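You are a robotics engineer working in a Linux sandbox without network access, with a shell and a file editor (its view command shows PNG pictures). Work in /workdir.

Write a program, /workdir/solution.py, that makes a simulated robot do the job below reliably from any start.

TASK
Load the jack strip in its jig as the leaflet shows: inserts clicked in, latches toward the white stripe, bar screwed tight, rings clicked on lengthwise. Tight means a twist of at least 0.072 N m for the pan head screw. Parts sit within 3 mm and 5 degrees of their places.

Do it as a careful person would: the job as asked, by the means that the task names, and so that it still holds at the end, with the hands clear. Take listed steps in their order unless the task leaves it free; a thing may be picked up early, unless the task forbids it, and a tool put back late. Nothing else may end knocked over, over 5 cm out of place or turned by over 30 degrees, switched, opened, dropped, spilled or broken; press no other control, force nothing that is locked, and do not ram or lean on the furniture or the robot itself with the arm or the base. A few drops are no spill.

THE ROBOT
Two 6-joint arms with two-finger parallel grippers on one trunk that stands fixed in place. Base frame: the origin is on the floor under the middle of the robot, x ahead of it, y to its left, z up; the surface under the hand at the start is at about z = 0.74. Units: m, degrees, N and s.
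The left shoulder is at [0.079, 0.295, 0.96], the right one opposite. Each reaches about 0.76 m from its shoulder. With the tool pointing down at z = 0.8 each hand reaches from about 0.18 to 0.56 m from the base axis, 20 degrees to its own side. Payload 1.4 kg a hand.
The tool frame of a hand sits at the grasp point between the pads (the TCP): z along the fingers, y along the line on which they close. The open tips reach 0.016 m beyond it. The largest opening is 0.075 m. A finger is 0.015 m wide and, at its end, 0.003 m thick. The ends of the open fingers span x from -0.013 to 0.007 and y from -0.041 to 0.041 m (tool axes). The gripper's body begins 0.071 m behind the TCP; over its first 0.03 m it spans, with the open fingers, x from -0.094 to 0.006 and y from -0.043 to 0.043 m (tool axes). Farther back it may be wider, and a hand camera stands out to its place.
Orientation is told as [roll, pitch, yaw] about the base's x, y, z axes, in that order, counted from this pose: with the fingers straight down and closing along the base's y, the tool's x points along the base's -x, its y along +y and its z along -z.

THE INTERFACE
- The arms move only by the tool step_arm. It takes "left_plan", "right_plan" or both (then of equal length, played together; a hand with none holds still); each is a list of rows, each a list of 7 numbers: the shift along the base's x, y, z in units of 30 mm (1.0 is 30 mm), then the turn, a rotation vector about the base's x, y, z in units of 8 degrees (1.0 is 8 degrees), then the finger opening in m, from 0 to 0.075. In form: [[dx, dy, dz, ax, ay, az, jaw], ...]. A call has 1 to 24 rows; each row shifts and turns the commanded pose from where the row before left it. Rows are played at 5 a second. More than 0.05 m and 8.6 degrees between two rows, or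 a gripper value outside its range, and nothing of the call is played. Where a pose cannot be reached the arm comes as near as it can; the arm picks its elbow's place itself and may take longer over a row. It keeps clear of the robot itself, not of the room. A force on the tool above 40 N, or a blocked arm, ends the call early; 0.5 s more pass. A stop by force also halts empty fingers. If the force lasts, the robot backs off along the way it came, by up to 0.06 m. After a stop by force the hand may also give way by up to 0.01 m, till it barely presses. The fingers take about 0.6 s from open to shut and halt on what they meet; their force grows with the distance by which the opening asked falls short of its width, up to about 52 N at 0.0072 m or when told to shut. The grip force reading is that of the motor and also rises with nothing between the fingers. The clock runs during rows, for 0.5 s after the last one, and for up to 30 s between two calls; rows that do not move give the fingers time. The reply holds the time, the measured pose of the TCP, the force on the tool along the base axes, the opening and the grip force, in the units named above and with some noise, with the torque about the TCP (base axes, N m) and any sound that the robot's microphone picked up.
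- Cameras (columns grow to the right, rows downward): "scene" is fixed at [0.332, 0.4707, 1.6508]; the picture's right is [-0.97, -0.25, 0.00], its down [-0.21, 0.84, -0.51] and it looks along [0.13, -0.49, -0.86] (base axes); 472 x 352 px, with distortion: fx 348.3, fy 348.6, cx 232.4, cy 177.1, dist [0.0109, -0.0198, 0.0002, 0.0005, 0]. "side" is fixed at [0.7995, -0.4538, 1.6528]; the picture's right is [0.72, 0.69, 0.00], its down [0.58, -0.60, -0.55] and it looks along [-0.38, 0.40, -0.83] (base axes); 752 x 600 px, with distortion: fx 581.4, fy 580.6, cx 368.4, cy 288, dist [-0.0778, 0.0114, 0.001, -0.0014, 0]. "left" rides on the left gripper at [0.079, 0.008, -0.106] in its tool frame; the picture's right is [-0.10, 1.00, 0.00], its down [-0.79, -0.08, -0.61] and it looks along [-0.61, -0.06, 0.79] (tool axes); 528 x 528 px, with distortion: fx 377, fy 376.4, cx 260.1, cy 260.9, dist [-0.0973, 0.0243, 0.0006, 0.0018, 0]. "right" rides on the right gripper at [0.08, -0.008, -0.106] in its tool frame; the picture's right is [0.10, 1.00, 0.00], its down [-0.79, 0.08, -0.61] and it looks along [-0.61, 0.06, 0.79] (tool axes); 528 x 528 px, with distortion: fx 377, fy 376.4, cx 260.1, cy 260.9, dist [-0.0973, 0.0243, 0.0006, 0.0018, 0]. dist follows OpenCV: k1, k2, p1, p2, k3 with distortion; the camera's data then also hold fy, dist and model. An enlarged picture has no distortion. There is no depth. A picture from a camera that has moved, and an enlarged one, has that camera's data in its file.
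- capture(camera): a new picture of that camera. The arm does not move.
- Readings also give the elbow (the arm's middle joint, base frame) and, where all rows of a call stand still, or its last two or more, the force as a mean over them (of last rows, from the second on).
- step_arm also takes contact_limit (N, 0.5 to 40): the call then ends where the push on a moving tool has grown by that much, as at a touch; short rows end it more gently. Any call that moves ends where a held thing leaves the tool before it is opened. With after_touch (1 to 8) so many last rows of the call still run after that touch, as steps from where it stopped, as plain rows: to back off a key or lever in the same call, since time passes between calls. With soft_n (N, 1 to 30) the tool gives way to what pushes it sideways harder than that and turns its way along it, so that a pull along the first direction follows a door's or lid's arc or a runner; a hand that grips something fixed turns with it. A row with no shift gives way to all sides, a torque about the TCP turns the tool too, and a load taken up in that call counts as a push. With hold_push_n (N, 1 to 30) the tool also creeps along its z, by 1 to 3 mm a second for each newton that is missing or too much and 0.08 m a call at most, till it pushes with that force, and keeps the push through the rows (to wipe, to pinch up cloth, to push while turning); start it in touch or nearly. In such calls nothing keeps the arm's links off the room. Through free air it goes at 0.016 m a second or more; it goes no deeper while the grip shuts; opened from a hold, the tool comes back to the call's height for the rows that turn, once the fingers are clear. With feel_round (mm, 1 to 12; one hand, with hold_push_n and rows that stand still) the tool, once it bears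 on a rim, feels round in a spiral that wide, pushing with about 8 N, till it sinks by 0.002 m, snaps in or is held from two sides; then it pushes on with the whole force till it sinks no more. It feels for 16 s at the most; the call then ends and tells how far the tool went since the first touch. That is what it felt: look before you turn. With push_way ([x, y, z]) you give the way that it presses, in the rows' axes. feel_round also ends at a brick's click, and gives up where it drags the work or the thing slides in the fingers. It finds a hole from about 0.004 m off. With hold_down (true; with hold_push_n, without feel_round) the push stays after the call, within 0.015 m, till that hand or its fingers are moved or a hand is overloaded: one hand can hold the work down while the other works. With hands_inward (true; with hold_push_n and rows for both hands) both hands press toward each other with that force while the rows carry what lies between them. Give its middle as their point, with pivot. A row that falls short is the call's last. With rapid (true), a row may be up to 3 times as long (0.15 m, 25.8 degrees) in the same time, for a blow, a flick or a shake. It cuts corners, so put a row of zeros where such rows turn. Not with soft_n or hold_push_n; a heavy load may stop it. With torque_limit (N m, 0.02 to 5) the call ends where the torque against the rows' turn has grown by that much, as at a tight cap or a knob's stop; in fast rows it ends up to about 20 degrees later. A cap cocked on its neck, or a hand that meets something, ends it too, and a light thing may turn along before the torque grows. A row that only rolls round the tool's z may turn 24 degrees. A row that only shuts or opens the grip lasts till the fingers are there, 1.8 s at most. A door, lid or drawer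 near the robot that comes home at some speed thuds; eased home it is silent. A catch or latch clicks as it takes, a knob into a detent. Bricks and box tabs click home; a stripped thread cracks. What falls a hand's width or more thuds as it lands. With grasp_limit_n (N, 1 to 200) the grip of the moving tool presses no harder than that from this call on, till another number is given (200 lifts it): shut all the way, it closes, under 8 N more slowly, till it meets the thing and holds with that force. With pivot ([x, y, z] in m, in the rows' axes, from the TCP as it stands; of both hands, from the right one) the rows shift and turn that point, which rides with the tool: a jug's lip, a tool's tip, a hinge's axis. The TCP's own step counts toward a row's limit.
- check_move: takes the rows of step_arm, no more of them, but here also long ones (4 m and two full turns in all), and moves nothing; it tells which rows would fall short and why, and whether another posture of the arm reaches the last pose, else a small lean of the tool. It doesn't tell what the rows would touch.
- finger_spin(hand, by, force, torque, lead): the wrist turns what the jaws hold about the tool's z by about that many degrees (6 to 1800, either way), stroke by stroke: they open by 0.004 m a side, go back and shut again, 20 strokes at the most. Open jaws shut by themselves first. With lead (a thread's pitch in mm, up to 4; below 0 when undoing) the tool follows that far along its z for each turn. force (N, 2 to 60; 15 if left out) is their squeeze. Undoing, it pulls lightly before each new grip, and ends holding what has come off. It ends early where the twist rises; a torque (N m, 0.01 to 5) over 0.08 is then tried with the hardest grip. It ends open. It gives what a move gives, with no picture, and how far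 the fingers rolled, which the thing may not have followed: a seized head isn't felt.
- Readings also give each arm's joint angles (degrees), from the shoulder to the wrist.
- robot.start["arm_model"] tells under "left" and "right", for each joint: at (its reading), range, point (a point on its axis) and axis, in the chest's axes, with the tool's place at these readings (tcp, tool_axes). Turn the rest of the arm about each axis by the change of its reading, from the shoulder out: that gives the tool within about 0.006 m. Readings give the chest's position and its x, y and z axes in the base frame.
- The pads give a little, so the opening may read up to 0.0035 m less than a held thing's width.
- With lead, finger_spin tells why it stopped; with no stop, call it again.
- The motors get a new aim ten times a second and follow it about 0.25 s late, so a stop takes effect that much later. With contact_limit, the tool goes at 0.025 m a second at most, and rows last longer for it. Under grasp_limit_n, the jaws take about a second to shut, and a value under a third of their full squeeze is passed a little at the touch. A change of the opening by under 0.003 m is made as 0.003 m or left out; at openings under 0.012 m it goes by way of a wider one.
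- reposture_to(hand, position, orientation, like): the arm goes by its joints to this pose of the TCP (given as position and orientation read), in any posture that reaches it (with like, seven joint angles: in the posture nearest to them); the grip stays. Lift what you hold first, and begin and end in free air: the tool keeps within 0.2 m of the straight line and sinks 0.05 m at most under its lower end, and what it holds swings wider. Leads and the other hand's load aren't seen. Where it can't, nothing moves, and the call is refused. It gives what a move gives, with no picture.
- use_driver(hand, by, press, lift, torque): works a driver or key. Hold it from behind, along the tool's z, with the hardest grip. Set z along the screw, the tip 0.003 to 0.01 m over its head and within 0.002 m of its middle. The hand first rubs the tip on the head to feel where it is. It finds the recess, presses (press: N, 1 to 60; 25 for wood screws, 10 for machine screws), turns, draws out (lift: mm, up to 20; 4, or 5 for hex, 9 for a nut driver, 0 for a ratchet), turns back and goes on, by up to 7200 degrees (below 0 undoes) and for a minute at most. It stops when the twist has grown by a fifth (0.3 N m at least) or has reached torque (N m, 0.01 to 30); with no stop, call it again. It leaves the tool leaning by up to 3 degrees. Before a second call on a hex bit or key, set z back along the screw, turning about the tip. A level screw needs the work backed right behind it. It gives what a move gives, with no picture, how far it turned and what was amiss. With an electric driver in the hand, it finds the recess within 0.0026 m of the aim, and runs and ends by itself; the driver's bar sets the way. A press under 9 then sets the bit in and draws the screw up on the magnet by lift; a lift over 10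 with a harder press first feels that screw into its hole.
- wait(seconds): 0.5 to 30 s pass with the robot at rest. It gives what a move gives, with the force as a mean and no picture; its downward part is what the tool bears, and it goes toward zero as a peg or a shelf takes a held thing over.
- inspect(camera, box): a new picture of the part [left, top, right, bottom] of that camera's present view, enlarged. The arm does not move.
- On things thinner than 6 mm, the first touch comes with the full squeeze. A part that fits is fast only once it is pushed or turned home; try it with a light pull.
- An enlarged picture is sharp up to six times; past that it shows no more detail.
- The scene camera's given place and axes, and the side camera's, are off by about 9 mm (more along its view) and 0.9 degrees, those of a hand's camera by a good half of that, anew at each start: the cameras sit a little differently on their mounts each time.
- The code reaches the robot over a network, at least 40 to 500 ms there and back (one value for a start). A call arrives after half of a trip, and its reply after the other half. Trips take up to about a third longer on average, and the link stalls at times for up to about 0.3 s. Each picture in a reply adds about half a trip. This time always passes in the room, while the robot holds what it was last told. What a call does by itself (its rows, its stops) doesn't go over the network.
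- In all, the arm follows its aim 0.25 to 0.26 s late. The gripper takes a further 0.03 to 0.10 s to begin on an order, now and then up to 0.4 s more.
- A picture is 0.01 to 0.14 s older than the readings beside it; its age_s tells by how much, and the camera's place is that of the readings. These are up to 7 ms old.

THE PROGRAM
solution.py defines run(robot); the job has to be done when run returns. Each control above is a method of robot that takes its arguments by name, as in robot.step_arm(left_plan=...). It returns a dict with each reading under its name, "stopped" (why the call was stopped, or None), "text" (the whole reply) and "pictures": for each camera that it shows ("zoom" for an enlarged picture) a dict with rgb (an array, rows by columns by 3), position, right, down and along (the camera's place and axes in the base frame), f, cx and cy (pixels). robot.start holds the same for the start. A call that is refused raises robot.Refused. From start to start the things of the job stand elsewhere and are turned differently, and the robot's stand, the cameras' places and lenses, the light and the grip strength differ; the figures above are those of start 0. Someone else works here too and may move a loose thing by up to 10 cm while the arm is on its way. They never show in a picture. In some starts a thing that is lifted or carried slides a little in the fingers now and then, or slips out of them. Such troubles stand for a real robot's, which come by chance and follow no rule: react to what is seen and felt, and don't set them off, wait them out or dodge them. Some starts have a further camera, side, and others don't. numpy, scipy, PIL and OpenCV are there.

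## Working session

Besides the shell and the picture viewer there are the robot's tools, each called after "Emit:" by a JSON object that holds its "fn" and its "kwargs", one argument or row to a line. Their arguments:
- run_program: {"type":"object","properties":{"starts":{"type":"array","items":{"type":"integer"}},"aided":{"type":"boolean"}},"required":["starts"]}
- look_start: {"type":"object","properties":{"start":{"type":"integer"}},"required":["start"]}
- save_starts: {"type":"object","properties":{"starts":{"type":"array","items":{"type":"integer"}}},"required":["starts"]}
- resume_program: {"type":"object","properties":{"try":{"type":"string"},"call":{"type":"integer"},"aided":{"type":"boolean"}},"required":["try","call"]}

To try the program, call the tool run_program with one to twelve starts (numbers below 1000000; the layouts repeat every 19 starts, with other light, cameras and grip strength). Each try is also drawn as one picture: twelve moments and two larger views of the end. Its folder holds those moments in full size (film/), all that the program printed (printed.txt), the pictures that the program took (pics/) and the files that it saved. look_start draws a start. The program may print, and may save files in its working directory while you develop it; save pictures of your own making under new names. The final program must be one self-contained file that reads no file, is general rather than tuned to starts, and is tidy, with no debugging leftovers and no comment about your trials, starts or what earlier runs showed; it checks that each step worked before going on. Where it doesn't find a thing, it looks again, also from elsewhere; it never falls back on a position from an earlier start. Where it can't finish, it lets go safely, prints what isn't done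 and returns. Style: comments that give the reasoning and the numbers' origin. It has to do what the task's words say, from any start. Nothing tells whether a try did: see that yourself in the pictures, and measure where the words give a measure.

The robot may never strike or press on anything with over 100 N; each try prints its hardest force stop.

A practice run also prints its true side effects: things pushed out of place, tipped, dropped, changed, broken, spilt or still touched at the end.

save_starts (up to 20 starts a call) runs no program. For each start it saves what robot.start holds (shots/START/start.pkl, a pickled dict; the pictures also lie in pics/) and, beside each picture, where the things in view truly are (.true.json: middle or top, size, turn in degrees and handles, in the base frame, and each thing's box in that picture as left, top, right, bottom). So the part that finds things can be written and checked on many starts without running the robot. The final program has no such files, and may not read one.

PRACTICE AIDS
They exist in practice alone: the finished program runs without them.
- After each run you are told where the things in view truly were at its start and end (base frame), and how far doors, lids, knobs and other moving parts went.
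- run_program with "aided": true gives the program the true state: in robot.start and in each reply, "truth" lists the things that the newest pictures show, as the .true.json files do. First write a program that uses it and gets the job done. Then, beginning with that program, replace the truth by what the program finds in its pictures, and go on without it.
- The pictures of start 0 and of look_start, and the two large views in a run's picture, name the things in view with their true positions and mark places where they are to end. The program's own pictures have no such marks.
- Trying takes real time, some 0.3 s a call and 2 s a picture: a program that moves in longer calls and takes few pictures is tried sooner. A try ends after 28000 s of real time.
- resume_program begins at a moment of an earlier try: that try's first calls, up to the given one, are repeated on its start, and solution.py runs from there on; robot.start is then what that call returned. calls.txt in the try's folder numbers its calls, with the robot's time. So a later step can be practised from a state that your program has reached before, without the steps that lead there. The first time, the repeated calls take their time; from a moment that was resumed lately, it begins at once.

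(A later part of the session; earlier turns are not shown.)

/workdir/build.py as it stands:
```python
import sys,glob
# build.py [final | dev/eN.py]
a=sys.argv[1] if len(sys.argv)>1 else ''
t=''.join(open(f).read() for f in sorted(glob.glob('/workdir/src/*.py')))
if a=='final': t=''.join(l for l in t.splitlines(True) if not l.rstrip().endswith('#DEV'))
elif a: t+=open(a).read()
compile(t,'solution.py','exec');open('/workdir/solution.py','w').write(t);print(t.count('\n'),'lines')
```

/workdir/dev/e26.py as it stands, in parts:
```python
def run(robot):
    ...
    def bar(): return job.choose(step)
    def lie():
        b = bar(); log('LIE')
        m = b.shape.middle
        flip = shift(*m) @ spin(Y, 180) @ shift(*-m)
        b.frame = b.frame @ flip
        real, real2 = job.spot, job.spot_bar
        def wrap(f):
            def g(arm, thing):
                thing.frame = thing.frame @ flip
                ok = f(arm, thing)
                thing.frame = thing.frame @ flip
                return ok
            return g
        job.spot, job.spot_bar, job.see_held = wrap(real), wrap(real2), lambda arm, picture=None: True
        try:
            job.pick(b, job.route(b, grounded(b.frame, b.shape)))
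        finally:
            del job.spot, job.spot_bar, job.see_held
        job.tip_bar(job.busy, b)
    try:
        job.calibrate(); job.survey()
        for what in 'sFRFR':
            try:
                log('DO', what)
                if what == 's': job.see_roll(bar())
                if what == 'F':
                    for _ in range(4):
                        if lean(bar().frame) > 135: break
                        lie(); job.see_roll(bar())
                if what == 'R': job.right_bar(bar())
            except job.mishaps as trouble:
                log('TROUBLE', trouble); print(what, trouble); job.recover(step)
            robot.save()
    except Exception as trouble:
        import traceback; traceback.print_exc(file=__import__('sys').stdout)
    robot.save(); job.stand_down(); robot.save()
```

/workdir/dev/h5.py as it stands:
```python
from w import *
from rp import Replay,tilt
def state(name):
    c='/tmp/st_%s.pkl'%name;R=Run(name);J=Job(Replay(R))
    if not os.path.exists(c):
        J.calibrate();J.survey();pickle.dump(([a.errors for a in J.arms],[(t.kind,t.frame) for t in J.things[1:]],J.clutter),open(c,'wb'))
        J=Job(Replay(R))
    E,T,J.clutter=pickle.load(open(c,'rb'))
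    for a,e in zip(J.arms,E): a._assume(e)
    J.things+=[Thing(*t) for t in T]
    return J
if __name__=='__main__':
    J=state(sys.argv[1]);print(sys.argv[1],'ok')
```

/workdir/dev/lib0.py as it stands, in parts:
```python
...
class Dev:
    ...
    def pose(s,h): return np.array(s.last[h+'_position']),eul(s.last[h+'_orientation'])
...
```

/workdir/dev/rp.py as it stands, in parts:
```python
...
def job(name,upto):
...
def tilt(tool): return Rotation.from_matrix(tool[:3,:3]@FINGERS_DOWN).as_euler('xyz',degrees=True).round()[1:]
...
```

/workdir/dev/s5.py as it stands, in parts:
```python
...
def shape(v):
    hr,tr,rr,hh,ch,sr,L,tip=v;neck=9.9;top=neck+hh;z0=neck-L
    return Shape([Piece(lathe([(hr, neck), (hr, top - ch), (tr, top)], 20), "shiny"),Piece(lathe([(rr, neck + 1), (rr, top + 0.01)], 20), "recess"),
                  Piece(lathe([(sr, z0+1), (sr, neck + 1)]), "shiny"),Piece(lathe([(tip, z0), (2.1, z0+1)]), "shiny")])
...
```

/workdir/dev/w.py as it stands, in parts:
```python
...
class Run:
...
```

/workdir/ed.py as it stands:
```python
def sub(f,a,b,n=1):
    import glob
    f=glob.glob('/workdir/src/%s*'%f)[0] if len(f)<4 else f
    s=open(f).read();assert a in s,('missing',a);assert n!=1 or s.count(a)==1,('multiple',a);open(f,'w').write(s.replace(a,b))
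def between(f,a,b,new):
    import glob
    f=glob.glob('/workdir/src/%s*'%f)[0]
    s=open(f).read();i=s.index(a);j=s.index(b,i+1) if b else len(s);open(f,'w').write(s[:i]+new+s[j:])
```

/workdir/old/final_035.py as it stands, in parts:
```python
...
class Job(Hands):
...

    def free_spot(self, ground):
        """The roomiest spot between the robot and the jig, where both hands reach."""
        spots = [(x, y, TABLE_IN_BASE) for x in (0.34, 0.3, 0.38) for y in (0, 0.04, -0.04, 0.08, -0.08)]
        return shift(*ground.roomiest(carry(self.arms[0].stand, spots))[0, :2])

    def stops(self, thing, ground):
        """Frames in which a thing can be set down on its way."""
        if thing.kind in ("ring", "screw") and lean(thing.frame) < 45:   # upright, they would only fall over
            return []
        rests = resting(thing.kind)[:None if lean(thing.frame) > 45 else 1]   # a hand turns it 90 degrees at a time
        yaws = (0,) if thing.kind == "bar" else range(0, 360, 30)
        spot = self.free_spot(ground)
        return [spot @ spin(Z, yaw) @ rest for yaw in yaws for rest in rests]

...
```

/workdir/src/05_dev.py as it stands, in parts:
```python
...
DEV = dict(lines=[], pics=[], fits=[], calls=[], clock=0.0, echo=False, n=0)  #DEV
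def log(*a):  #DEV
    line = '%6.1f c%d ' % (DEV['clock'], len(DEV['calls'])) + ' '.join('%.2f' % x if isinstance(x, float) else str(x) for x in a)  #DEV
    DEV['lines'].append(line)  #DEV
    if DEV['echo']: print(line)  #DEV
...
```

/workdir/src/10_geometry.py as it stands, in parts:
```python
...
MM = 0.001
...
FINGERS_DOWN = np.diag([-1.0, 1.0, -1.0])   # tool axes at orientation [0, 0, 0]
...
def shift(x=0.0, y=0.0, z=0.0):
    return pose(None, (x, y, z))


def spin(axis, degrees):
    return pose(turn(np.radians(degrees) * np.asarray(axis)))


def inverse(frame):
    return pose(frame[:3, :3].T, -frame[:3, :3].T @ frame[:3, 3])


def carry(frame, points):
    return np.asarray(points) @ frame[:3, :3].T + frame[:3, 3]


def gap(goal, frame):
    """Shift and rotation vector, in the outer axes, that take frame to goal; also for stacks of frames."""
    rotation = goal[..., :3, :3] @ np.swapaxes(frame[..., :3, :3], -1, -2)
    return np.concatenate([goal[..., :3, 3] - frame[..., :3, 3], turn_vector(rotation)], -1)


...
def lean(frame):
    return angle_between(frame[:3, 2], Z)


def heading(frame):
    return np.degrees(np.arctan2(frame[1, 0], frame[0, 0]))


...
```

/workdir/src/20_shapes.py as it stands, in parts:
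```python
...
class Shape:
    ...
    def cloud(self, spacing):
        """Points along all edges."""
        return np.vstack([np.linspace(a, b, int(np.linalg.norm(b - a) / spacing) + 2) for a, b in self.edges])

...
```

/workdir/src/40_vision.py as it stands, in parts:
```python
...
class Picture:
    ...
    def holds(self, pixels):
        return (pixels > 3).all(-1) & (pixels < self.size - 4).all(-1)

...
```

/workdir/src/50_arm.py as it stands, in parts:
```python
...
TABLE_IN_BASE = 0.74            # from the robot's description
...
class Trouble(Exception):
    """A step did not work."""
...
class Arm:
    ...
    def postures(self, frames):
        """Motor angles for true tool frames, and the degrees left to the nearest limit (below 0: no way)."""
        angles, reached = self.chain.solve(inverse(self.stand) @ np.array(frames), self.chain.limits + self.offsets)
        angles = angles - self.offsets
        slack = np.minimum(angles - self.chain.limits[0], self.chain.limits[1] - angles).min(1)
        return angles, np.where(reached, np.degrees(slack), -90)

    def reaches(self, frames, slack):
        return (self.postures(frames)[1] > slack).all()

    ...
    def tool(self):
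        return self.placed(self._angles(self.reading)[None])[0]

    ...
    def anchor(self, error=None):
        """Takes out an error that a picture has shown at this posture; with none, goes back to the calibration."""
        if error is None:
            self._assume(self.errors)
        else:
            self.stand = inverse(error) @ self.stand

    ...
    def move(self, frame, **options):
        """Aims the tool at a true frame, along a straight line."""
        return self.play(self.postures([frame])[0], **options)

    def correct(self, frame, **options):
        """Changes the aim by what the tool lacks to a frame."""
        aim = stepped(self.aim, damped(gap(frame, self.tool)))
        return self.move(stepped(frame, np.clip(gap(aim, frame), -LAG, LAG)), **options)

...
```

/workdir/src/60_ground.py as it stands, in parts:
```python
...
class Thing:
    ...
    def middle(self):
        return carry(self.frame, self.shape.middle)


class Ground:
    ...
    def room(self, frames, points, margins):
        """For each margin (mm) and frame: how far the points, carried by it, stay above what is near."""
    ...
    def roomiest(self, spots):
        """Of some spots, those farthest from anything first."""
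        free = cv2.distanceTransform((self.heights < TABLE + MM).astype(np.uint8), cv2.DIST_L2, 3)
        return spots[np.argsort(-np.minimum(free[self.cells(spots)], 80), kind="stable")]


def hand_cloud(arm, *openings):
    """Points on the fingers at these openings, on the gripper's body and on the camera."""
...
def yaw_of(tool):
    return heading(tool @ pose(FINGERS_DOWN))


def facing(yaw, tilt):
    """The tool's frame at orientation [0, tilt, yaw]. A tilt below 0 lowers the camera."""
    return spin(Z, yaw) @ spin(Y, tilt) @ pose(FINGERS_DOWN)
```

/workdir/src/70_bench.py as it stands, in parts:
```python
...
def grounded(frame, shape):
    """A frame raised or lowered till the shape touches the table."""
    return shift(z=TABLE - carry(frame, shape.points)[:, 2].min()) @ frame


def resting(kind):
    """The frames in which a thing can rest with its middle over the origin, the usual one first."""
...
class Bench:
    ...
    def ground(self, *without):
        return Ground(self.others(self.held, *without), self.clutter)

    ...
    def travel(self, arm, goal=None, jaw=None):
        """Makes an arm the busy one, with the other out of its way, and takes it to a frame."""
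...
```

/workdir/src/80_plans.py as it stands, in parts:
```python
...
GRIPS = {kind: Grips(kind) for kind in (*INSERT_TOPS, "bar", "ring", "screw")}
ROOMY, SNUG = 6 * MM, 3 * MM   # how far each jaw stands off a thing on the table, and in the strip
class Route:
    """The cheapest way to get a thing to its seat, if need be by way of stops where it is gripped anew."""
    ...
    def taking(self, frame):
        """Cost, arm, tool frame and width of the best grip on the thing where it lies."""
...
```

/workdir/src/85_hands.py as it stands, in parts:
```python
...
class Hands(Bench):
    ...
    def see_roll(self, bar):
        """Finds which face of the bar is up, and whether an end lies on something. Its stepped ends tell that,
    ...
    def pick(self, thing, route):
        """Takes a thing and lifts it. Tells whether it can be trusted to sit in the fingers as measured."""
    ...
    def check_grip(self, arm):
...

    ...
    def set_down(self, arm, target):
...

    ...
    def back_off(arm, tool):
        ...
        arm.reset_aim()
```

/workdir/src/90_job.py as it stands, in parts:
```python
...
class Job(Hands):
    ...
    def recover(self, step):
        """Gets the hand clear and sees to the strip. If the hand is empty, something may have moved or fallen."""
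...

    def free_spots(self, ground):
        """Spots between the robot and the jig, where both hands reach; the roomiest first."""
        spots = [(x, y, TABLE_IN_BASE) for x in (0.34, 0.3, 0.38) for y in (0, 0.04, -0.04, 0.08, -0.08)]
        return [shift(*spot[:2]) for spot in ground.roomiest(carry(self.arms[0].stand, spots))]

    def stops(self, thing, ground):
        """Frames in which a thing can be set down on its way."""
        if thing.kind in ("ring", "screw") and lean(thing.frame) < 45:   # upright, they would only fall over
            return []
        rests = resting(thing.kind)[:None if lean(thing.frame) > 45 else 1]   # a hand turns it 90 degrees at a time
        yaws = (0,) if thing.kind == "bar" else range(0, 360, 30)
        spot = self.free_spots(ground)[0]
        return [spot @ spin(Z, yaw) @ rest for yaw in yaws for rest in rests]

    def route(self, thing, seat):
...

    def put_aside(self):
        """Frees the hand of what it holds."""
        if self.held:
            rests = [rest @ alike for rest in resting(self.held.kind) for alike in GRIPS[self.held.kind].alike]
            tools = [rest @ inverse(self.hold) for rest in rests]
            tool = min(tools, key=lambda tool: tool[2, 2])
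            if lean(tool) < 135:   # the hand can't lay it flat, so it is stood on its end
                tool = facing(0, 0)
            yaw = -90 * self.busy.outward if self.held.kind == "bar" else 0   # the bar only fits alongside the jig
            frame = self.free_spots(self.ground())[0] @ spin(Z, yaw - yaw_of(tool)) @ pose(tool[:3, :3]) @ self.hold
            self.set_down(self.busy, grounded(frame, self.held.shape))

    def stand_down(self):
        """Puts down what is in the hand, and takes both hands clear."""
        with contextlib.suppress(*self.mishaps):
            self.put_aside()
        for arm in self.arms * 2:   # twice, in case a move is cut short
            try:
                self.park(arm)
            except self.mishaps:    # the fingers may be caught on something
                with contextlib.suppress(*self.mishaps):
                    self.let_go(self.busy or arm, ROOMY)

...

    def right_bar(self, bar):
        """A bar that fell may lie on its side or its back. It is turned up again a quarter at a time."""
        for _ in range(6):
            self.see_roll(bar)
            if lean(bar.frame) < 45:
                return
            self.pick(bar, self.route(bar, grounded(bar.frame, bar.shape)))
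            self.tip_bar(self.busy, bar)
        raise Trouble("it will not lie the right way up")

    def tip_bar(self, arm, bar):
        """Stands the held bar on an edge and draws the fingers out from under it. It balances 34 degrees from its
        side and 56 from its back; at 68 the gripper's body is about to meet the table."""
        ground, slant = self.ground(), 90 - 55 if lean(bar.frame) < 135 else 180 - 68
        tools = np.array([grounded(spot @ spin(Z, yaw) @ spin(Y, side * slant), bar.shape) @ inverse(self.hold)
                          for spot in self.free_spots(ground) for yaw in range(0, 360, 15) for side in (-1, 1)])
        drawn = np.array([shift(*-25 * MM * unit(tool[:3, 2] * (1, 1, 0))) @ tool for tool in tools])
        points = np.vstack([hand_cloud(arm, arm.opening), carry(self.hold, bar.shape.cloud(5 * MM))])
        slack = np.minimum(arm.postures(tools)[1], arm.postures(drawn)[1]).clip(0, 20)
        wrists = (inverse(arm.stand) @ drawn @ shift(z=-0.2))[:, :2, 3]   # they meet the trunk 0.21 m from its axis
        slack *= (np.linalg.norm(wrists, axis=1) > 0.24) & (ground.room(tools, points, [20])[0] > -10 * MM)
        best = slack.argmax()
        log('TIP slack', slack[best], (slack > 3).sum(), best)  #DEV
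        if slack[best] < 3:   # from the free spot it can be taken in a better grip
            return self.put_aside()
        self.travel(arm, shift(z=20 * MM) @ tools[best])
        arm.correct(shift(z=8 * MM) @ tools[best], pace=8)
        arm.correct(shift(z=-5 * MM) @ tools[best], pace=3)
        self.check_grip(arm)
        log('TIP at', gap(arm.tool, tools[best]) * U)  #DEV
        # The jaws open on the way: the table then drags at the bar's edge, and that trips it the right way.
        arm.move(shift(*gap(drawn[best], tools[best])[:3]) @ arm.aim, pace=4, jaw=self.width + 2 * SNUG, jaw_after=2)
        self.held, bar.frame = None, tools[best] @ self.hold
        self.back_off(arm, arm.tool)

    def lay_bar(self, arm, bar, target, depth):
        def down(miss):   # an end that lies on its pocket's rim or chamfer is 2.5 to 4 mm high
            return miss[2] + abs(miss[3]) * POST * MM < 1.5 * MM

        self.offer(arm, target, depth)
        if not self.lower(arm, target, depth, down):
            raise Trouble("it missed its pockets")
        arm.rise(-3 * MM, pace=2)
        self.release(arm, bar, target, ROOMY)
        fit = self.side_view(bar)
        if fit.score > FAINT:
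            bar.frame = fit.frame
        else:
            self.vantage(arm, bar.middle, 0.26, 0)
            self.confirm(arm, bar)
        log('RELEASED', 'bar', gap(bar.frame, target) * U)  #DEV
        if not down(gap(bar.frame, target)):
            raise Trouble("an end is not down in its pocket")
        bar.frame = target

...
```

```bash
cd /workdir && grep " c102 .* mv" runs/038_start15/log.txt | cut -c250-600; cd dev; cat > h6.py <<'E'
from h5 import *
np.set_printoptions(precision=0,linewidth=220)
R=Run('038_start15');r=R.D['calls'][101][2];print(r['left_position'],r['left_orientation'],r['left_elbow'],r['left_joint angles'])
R=Run('037_start2');r=R.D['calls'][161][2];print(r['left_position'],r['left_orientation'],r['left_elbow'],r['left_joint angles'])
J=state('038_start96');arm=J.arms[0]
print(arm.chain.points*1e3, arm.chain.tool[:3,3]*1e3)
for s in (96,2,7,15):
    J=state('038_start%d'%s);arm=J.arms[0]
    free=~J.clutter[:,600];print(s,'strip at',inverse(arm.stand)[:3,3]*1e3,'table edge',np.argmax(free)-350)
E
python3 h6.py
```

```text
y; short by 0.003 m and 0.0 degrees)", 'the left forearm leant on something, up to 8 N']
[0.3698, -0.0749, 0.7858] [65.7, -4.4, -135.6] [0.1719, 0.1132, 1.1342] [59.1, 48.7, 0.0, 132.0, -66.0, 100.5, -80.4]
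[0.3198, -0.026, 0.7537] [69.0, -5.2, -60.5] [0.147, 0.0371, 1.0229] [71.7, 76.3, 0.0, 60.5, 66.1, 157.2, 30.2]
[[  60.  300.  919.]
 [  76.  312.  960.]
 [  90.  323. 1223.]
 [ 291.  476. 1222.]
 [ 323.  500. 1149.]
 [ 292.  476. 1113.]] [247. 477. 982.]
96 strip at [524.  -2. 768.] table edge -294
2 strip at [487.   4. 772.] table edge -294
7 strip at [520.   9. 769.] table edge -290
15 strip at [515.   3. 769.] table edge -296
```

View /workdir/runs/038_start15/film.png

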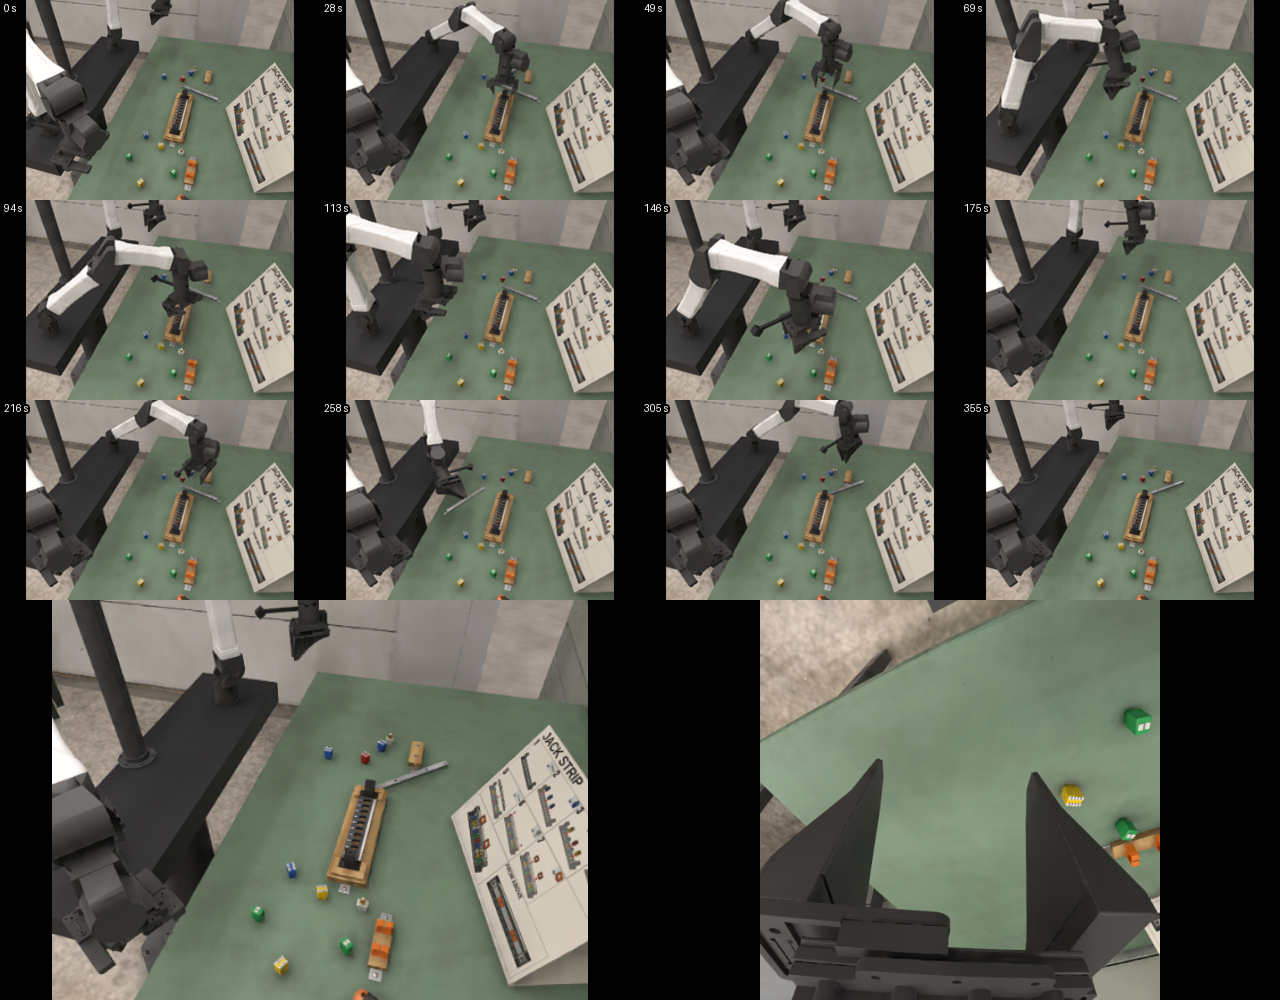

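```bash
cd /workdir && cat > p_.py <<'E'
from ed import sub, between
between('90','    def free_spots(self, ground):','    def stops(self','''    def free_spot(self, ground):
        """The roomiest spot between the robot and the jig, where both hands reach."""
        spots = [(x, y, TABLE_IN_BASE) for x in (0.34, 0.3, 0.38) for y in (0, 0.04, -0.04, 0.08, -0.08)]
        return shift(*ground.roomiest(carry(self.arms[0].stand, spots))[0, :2])

''')
sub('90','spot = self.free_spots(ground)[0]\n','spot = self.free_spot(ground)\n')
between('90','    def put_aside(self):','    def stand_down(self','''    def laid_flat(self):
        """The frame in which the held thing can rest, with the tool at the origin and at yaw 0."""
        rests = [rest @ alike for rest in resting(self.held.kind) for alike in GRIPS[self.held.kind].alike]
        tool = min((rest @ inverse(self.hold) for rest in rests), key=lambda tool: tool[2, 2])
        if lean(tool) < 135:   # the hand can't lay it flat, so it is stood on its end
            tool = facing(0, 0)
        return spin(Z, -yaw_of(tool)) @ pose(tool[:3, :3]) @ self.hold

    def put_aside(self):
        """Frees the hand of what it holds."""
        if self.held:
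            yaw = -90 * self.busy.outward if self.held.kind == "bar" else 0   # it has more room alongside the jig
            frame = self.free_spot(self.ground()) @ spin(Z, yaw) @ self.laid_flat()
            self.set_down(self.busy, grounded(frame, self.held.shape))

''')
between('90','    def right_bar(self, bar):','    def lay_bar(self','''    def right_bar(self, bar):
        """A bar that fell may lie on its side or its back. One hand rolls it on, a quarter turn at a time."""
        arm = self.arms[int(bar.middle[1] < -0.1)]
        for _ in range(8):
            self.see_roll(bar)
            if lean(bar.frame) < 45:
                return
            arm.anchor()
            self.pick(bar, Route([arm], self.ground(bar), "bar", grounded(bar.frame, bar.shape), []))
            self.tip_bar(arm, bar)
        raise Trouble("it will not lie the right way up")

    def tip_bar(self, arm, bar):
        """Stands the held bar on an edge in front of the jig, and draws the fingers out from under it.
        The hand leans out to its own side, since the trunk is in the way of a wrist that leans back."""
        # It balances 34 degrees from its side and 56 from its back; at 68 the gripper's body is close to the table.
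        degrees = 55 if lean(bar.frame) < 135 else 68
        tipped = grounded(shift(-0.18) @ spin(X, -degrees * arm.outward) @ self.laid_flat(), bar.shape)
        tool, away = tipped @ inverse(self.hold), shift(y=25 * MM * arm.outward)
        points = np.vstack([hand_cloud(arm, arm.opening), carry(self.hold, bar.shape.cloud(5 * MM))])
        points = points[points[:, 0] < 0.1]   # the bar's near end may reach the table's edge
        log('TIP room', self.ground().room([tool, away @ tool], points, [5]) * 1e3, arm.postures([tool, away @ tool])[1])  #DEV
        if self.ground().room([tool, away @ tool], points, [5]).min() < -10 * MM or not arm.reaches([tool], 5):
            return self.put_aside()   # there it can be taken in a better grip
        self.travel(arm, shift(z=20 * MM) @ tool)
        arm.correct(shift(z=8 * MM) @ tool, pace=8)
        arm.correct(shift(z=-5 * MM) @ tool, pace=3)
        self.check_grip(arm)
        log('TIP at', gap(arm.tool, tool) * U)  #DEV
        # The jaws open on the way: the table then drags at the bar's edge, and that trips it the right way.
        arm.move(away @ arm.aim, pace=4, jaw=self.width + 2 * SNUG, jaw_after=2)
        self.held, bar.frame = None, tipped
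        self.back_off(arm, arm.tool)

''')
E
python3 p_.py && rm p_.py && python3 - <<'E'
s=open('/workdir/dev/e26.py').read()
s=s.replace("job.pick(b, job.route(b, grounded(b.frame, b.shape)))","job.arms[0].anchor(); job.pick(b, Route(job.arms[:1], job.ground(b), 'bar', grounded(b.frame, b.shape), []))")
s=s.replace("        job.tip_bar(job.busy, b)\n","        job.tip_bar(job.busy, b)\n")
s=s.replace("print(what, trouble); job.recover(step)","print(what, trouble); job.put_aside(); job.recover(step)")
# an upright bar is tipped as if it lay on its back; from its side right_bar's own way takes it on to its back
s=s.replace("""                        lie(); job.see_roll(bar())
""","""                        b = bar()
                        if lean(b.frame) < 45: lie()
                        else:
                            job.arms[0].anchor(); job.pick(b, Route(job.arms[:1], job.ground(b), 'bar', grounded(b.frame, b.shape), [])); job.tip_bar(job.busy, b)
                        job.see_roll(bar())
""")
open('/workdir/dev/e26.py','w').write(s)
E
python3 build.py dev/e26.py; cd dev; cat > h7.py <<'E'
from h5 import *
np.set_printoptions(precision=0,linewidth=220)
class Stop(Exception): pass
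for s in (96,2,7,15):
    J=state('038_start%d'%s);b=[t for t in J.things if t.kind=='bar'][0];f=b.frame
    for arm,place in ((J.arms[0],shift(*f[:2,3])@spin(Z,heading(f))),(J.arms[0],shift(-0.18)@spin(Z,90)),(J.arms[0],J.free_spot(J.ground())),(J.arms[1],shift(-0.18)@spin(Z,90))):
      for rest in resting('bar')[1:]:
        b.frame=place@rest
        cost,_,tool,width=Route([arm],J.ground(b),'bar',grounded(b.frame,b.shape),[]).taking(b.frame)
        J.held,J.hold,J.width,J.busy=b,inverse(tool)@b.frame,width,arm;arm.opening=width-.001
        def tr(arm,goal): out.append('%s bar x %.0f joints %s'%(Rotation.from_matrix(goal[:3,:3]@FINGERS_DOWN).as_euler('xyz',degrees=True).round(),(goal@J.hold)[0,3]*1e3,np.degrees(arm.postures([goal])[0][0])));raise Stop
        def pa(): out.append('ASIDE');raise Stop
        J.travel,J.put_aside,out=tr,pa,[]
        try: J.tip_bar(arm,b)
        except Stop: pass
        print(s,arm.side,'lean',round(lean(b.frame)),'cost %.1f'%cost,tilt(tool),DEV['lines'][-1][10:],out[0])
        J.held=None
E
timeout 550 python3 h7.py
```

```text
2462 lines
96 left lean 90 cost -0.9 [-5.  3.] TIP room [[0. 0.]] [45. 43.] [-55.  -3.   4.] bar x -179 joints [ 27.  41. 125. -20.  47.  45.]
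96 left lean 180 cost -0.9 [-5.  3.] TIP room [[-7. -7.]] [35. 32.] [-68.  -2.   5.] bar x -179 joints [ 25.  50. 128. -44.  37.  54.]
96 left lean 90 cost -1.0 [0. 0.] TIP room [[0. 0.]] [41. 39.] [-55.   0.   0.] bar x -180 joints [ 27.  43. 120. -10.  43.  40.]
96 left lean 180 cost -1.0 [0. 0.] TIP room [[-7. -7.]] [30. 28.] [-68.   0.   0.] bar x -180 joints [ 24.  50. 124. -34.  32.  49.]
96 left lean 90 cost -1.0 [  0. -90.] TIP room [[0. 0.]] [41. 39.] [-55.   0.   0.] bar x -180 joints [ 27.  43. 120. -10.  43.  40.]
96 left lean 180 cost -1.0 [  0. -90.] TIP room [[-7. -7.]] [30. 28.] [-68.   0.   0.] bar x -180 joints [ 24.  50. 124. -34.  32.  49.]
96 right lean 90 cost -1.0 [0. 0.] TIP room [[0. 0.]] [43. 41.] [55.  0.  0.] bar x -180 joints [ 29.  39. 128. -22.  45.  47.]
96 right lean 180 cost -1.0 [0. 0.] TIP room [[ -7. -17.]] [33. 30.] ASIDE
2 left lean 90 cost -1.0 [ 0. 16.] TIP room [[0. 0.]] [42. 40.] [-55.   0.   0.] bar x -180 joints [ 29.  38. 130. -27.  44.  45.]
2 left lean 180 cost -1.0 [ 0. 16.] TIP room [[-7. -7.]] [31. 29.] [-68.   0.   0.] bar x -180 joints [ 26.  47. 133. -53.  33.  54.]
2 left lean 90 cost -1.0 [0. 0.] TIP room [[0. 0.]] [42. 40.] [-55.   0.   0.] bar x -180 joints [ 29.  38. 130. -27.  44.  45.]
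2 left lean 180 cost -1.0 [0. 0.] TIP room [[-7. -7.]] [31. 29.] [-68.   0.   0.] bar x -180 joints [ 26.  47. 133. -53.  33.  54.]
2 left lean 90 cost -1.0 [  0. -90.] TIP room [[0. 0.]] [42. 40.] [-55.   0.   0.] bar x -180 joints [ 29.  38. 130. -27.  44.  45.]
2 left lean 180 cost -1.0 [  0. -90.] TIP room [[-7. -7.]] [31. 29.] [-68.   0.   0.] bar x -180 joints [ 26.  47. 133. -53.  33.  54.]
2 right lean 90 cost -1.0 [0. 0.] TIP room [[0. 0.]] [40. 38.] [55.  0.  0.] bar x -180 joints [ 27.  40. 127. -20.  42.  44.]
2 right lean 180 cost -1.0 [0. 0.] TIP room [[-7. -7.]] [29. 26.] [68.  0.  0.] bar x -180 joints [ 24.  48. 130. -45.  31.  52.]
7 left lean 90 cost -1.0 [ 0. -6.] TIP room [[0. 0.]] [38. 36.] [-55.   0.   0.] bar x -180 joints [ 26.  41. 123. -14.  40.  41.]
7 left lean 180 cost -1.0 [ 0. -6.] TIP room [[-7. -7.]] [27. 25.] [-68.   0.   0.] bar x -180 joints [ 23.  50. 126. -38.  29.  50.]
7 left lean 90 cost -1.0 [0. 0.] TIP room [[0. 0.]] [38. 36.] [-55.   0.   0.] bar x -180 joints [ 26.  41. 123. -14.  40.  41.]
7 left lean 180 cost -1.0 [0. 0.] TIP room [[-7. -7.]] [27. 25.] [-68.   0.   0.] bar x -180 joints [ 23.  50. 126. -38.  29.  50.]
7 left lean 90 cost -1.0 [  0. -90.] TIP room [[0. 0.]] [38. 36.] [-55.   0.   0.] bar x -180 joints [ 26.  41. 123. -14.  40.  41.]
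7 left lean 180 cost -1.0 [  0. -90.] TIP room [[-7. -7.]] [27. 25.] [-68.   0.   0.] bar x -180 joints [ 23.  50. 126. -38.  29.  50.]
7 right lean 90 cost -1.0 [0. 0.] TIP room [[0. 0.]] [42. 40.] [55.  0.  0.] bar x -180 joints [ 28.  39. 127. -22.  44.  45.]
7 right lean 180 cost -1.0 [0. 0.] TIP room [[-7. -7.]] [32. 29.] [68.  0.  0.] bar x -180 joints [ 26.  48. 131. -47.  34.  54.]
15 left lean 90 cost -0.2 [-15. -18.] TIP room [[0. 0.]] [38. 36.] [-56.  -9.  12.] bar x -176 joints [ 29.  38. 138. -41.  55.  51.]
15 left lean 180 cost -0.2 [-15. -18.] TIP room [[-8. -8.]] [18. 18.] [-69.  -6.  14.] bar x -176 joints [ 26.  50. 139. -67.  45.  61.]
15 left lean 90 cost -1.0 [0. 0.] TIP room [[0. 0.]] [40. 38.] [-55.   0.   0.] bar x -180 joints [ 27.  41. 123. -15.  42.  39.]
15 left lean 180 cost -1.0 [0. 0.] TIP room [[-7. -7.]] [29. 26.] [-68.   0.   0.] bar x -180 joints [ 24.  49. 127. -39.  31.  48.]
15 left lean 90 cost -1.0 [  0. -90.] TIP room [[0. 0.]] [40. 38.] [-55.   0.   0.] bar x -180 joints [ 27.  41. 123. -15.  42.  39.]
15 left lean 180 cost -1.0 [  0. -90.] TIP room [[-7. -7.]] [29. 26.] [-68.   0.   0.] bar x -180 joints [ 24.  49. 127. -39.  31.  48.]
15 right lean 90 cost -1.0 [0. 0.] TIP room [[0. 0.]] [40. 38.] [55.  0.  0.] bar x -180 joints [ 27.  39. 127. -20.  42.  42.]
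15 right lean 180 cost -1.0 [0. 0.] TIP room [[-7. -7.]] [29. 27.] [68.  0.  0.] bar x -180 joints [ 25.  48. 130. -45.  31.  50.]
```

```bash
cd /workdir && ls && ls runs | tail -5 && cat dev/e26.py && wc -l src/*
```

```text
build.py
dev
e.py
ed.py
mont.py
old
pics
runs
shots
solution.py
src
start0
tr.py
037_start96
038_start15
038_start2
038_start7
038_start96


def run(robot):
    robot = Recorder(robot); job = Job(robot)
    step = next(s for s in leaflet() if s.kind == 'bar')
    def bar(): return job.choose(step)
    def lie():
        b = bar(); log('LIE')
        m = b.shape.middle
        flip = shift(*m) @ spin(Y, 180) @ shift(*-m)
        b.frame = b.frame @ flip
        real, real2 = job.spot, job.spot_bar
        def wrap(f):
            def g(arm, thing):
                thing.frame = thing.frame @ flip
                ok = f(arm, thing)
                thing.frame = thing.frame @ flip
                return ok
            return g
        job.spot, job.spot_bar, job.see_held = wrap(real), wrap(real2), lambda arm, picture=None: True
        try:
            job.arms[0].anchor(); job.pick(b, Route(job.arms[:1], job.ground(b), 'bar', grounded(b.frame, b.shape), []))
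        finally:
            del job.spot, job.spot_bar, job.see_held
        job.tip_bar(job.busy, b)
    try:
        job.calibrate(); job.survey()
        for what in 'sFRFR':
            try:
                log('DO', what)
                if what == 's': job.see_roll(bar())
                if what == 'F':
                    for _ in range(4):
                        if lean(bar().frame) > 135: break
                        b = bar()
                        if lean(b.frame) < 45: lie()
                        else:
                            job.arms[0].anchor(); job.pick(b, Route(job.arms[:1], job.ground(b), 'bar', grounded(b.frame, b.shape), [])); job.tip_bar(job.busy, b)
                        job.see_roll(bar())
                if what == 'R': job.right_bar(bar())
            except job.mishaps as trouble:
                log('TROUBLE', trouble); print(what, trouble); job.put_aside(); job.recover(step)
            robot.save()
    except Exception as trouble:
        import traceback; traceback.print_exc(file=__import__('sys').stdout)
    robot.save(); job.stand_down(); robot.save()
    24 src/00_head.py
    34 src/05_dev.py
    74 src/10_geometry.py
   132 src/20_shapes.py
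   180 src/30_parts.py
   214 src/40_vision.py
    44 src/45_colours.py
   261 src/50_arm.py
    86 src/60_ground.py
   344 src/70_bench.py
   116 src/80_plans.py
   404 src/85_hands.py
   484 src/90_job.py
    19 src/95_run.py
  2416 total
## run 030: FINAL build of old/src9 (= old/final_030.py), starts 71-82: 11/12 (76 failed on left screw). Start numbers used 0-82.
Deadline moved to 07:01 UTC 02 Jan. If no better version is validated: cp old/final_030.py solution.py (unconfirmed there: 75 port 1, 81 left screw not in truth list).
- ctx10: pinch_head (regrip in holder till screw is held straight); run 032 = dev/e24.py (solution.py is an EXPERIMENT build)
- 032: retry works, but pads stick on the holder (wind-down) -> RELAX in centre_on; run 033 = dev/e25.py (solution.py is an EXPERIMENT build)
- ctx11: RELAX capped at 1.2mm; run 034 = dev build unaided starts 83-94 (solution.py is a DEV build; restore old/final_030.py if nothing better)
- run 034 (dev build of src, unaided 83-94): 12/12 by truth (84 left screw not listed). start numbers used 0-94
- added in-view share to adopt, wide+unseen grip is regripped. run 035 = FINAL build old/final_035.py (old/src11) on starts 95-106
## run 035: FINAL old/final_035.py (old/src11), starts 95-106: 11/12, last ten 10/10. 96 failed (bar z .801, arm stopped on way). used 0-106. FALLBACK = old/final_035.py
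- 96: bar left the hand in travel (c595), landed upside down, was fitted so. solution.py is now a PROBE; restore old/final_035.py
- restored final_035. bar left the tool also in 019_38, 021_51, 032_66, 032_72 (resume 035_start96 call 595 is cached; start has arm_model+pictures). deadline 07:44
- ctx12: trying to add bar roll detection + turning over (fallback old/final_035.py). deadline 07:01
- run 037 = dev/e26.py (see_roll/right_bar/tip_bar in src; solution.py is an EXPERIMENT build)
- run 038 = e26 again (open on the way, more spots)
```

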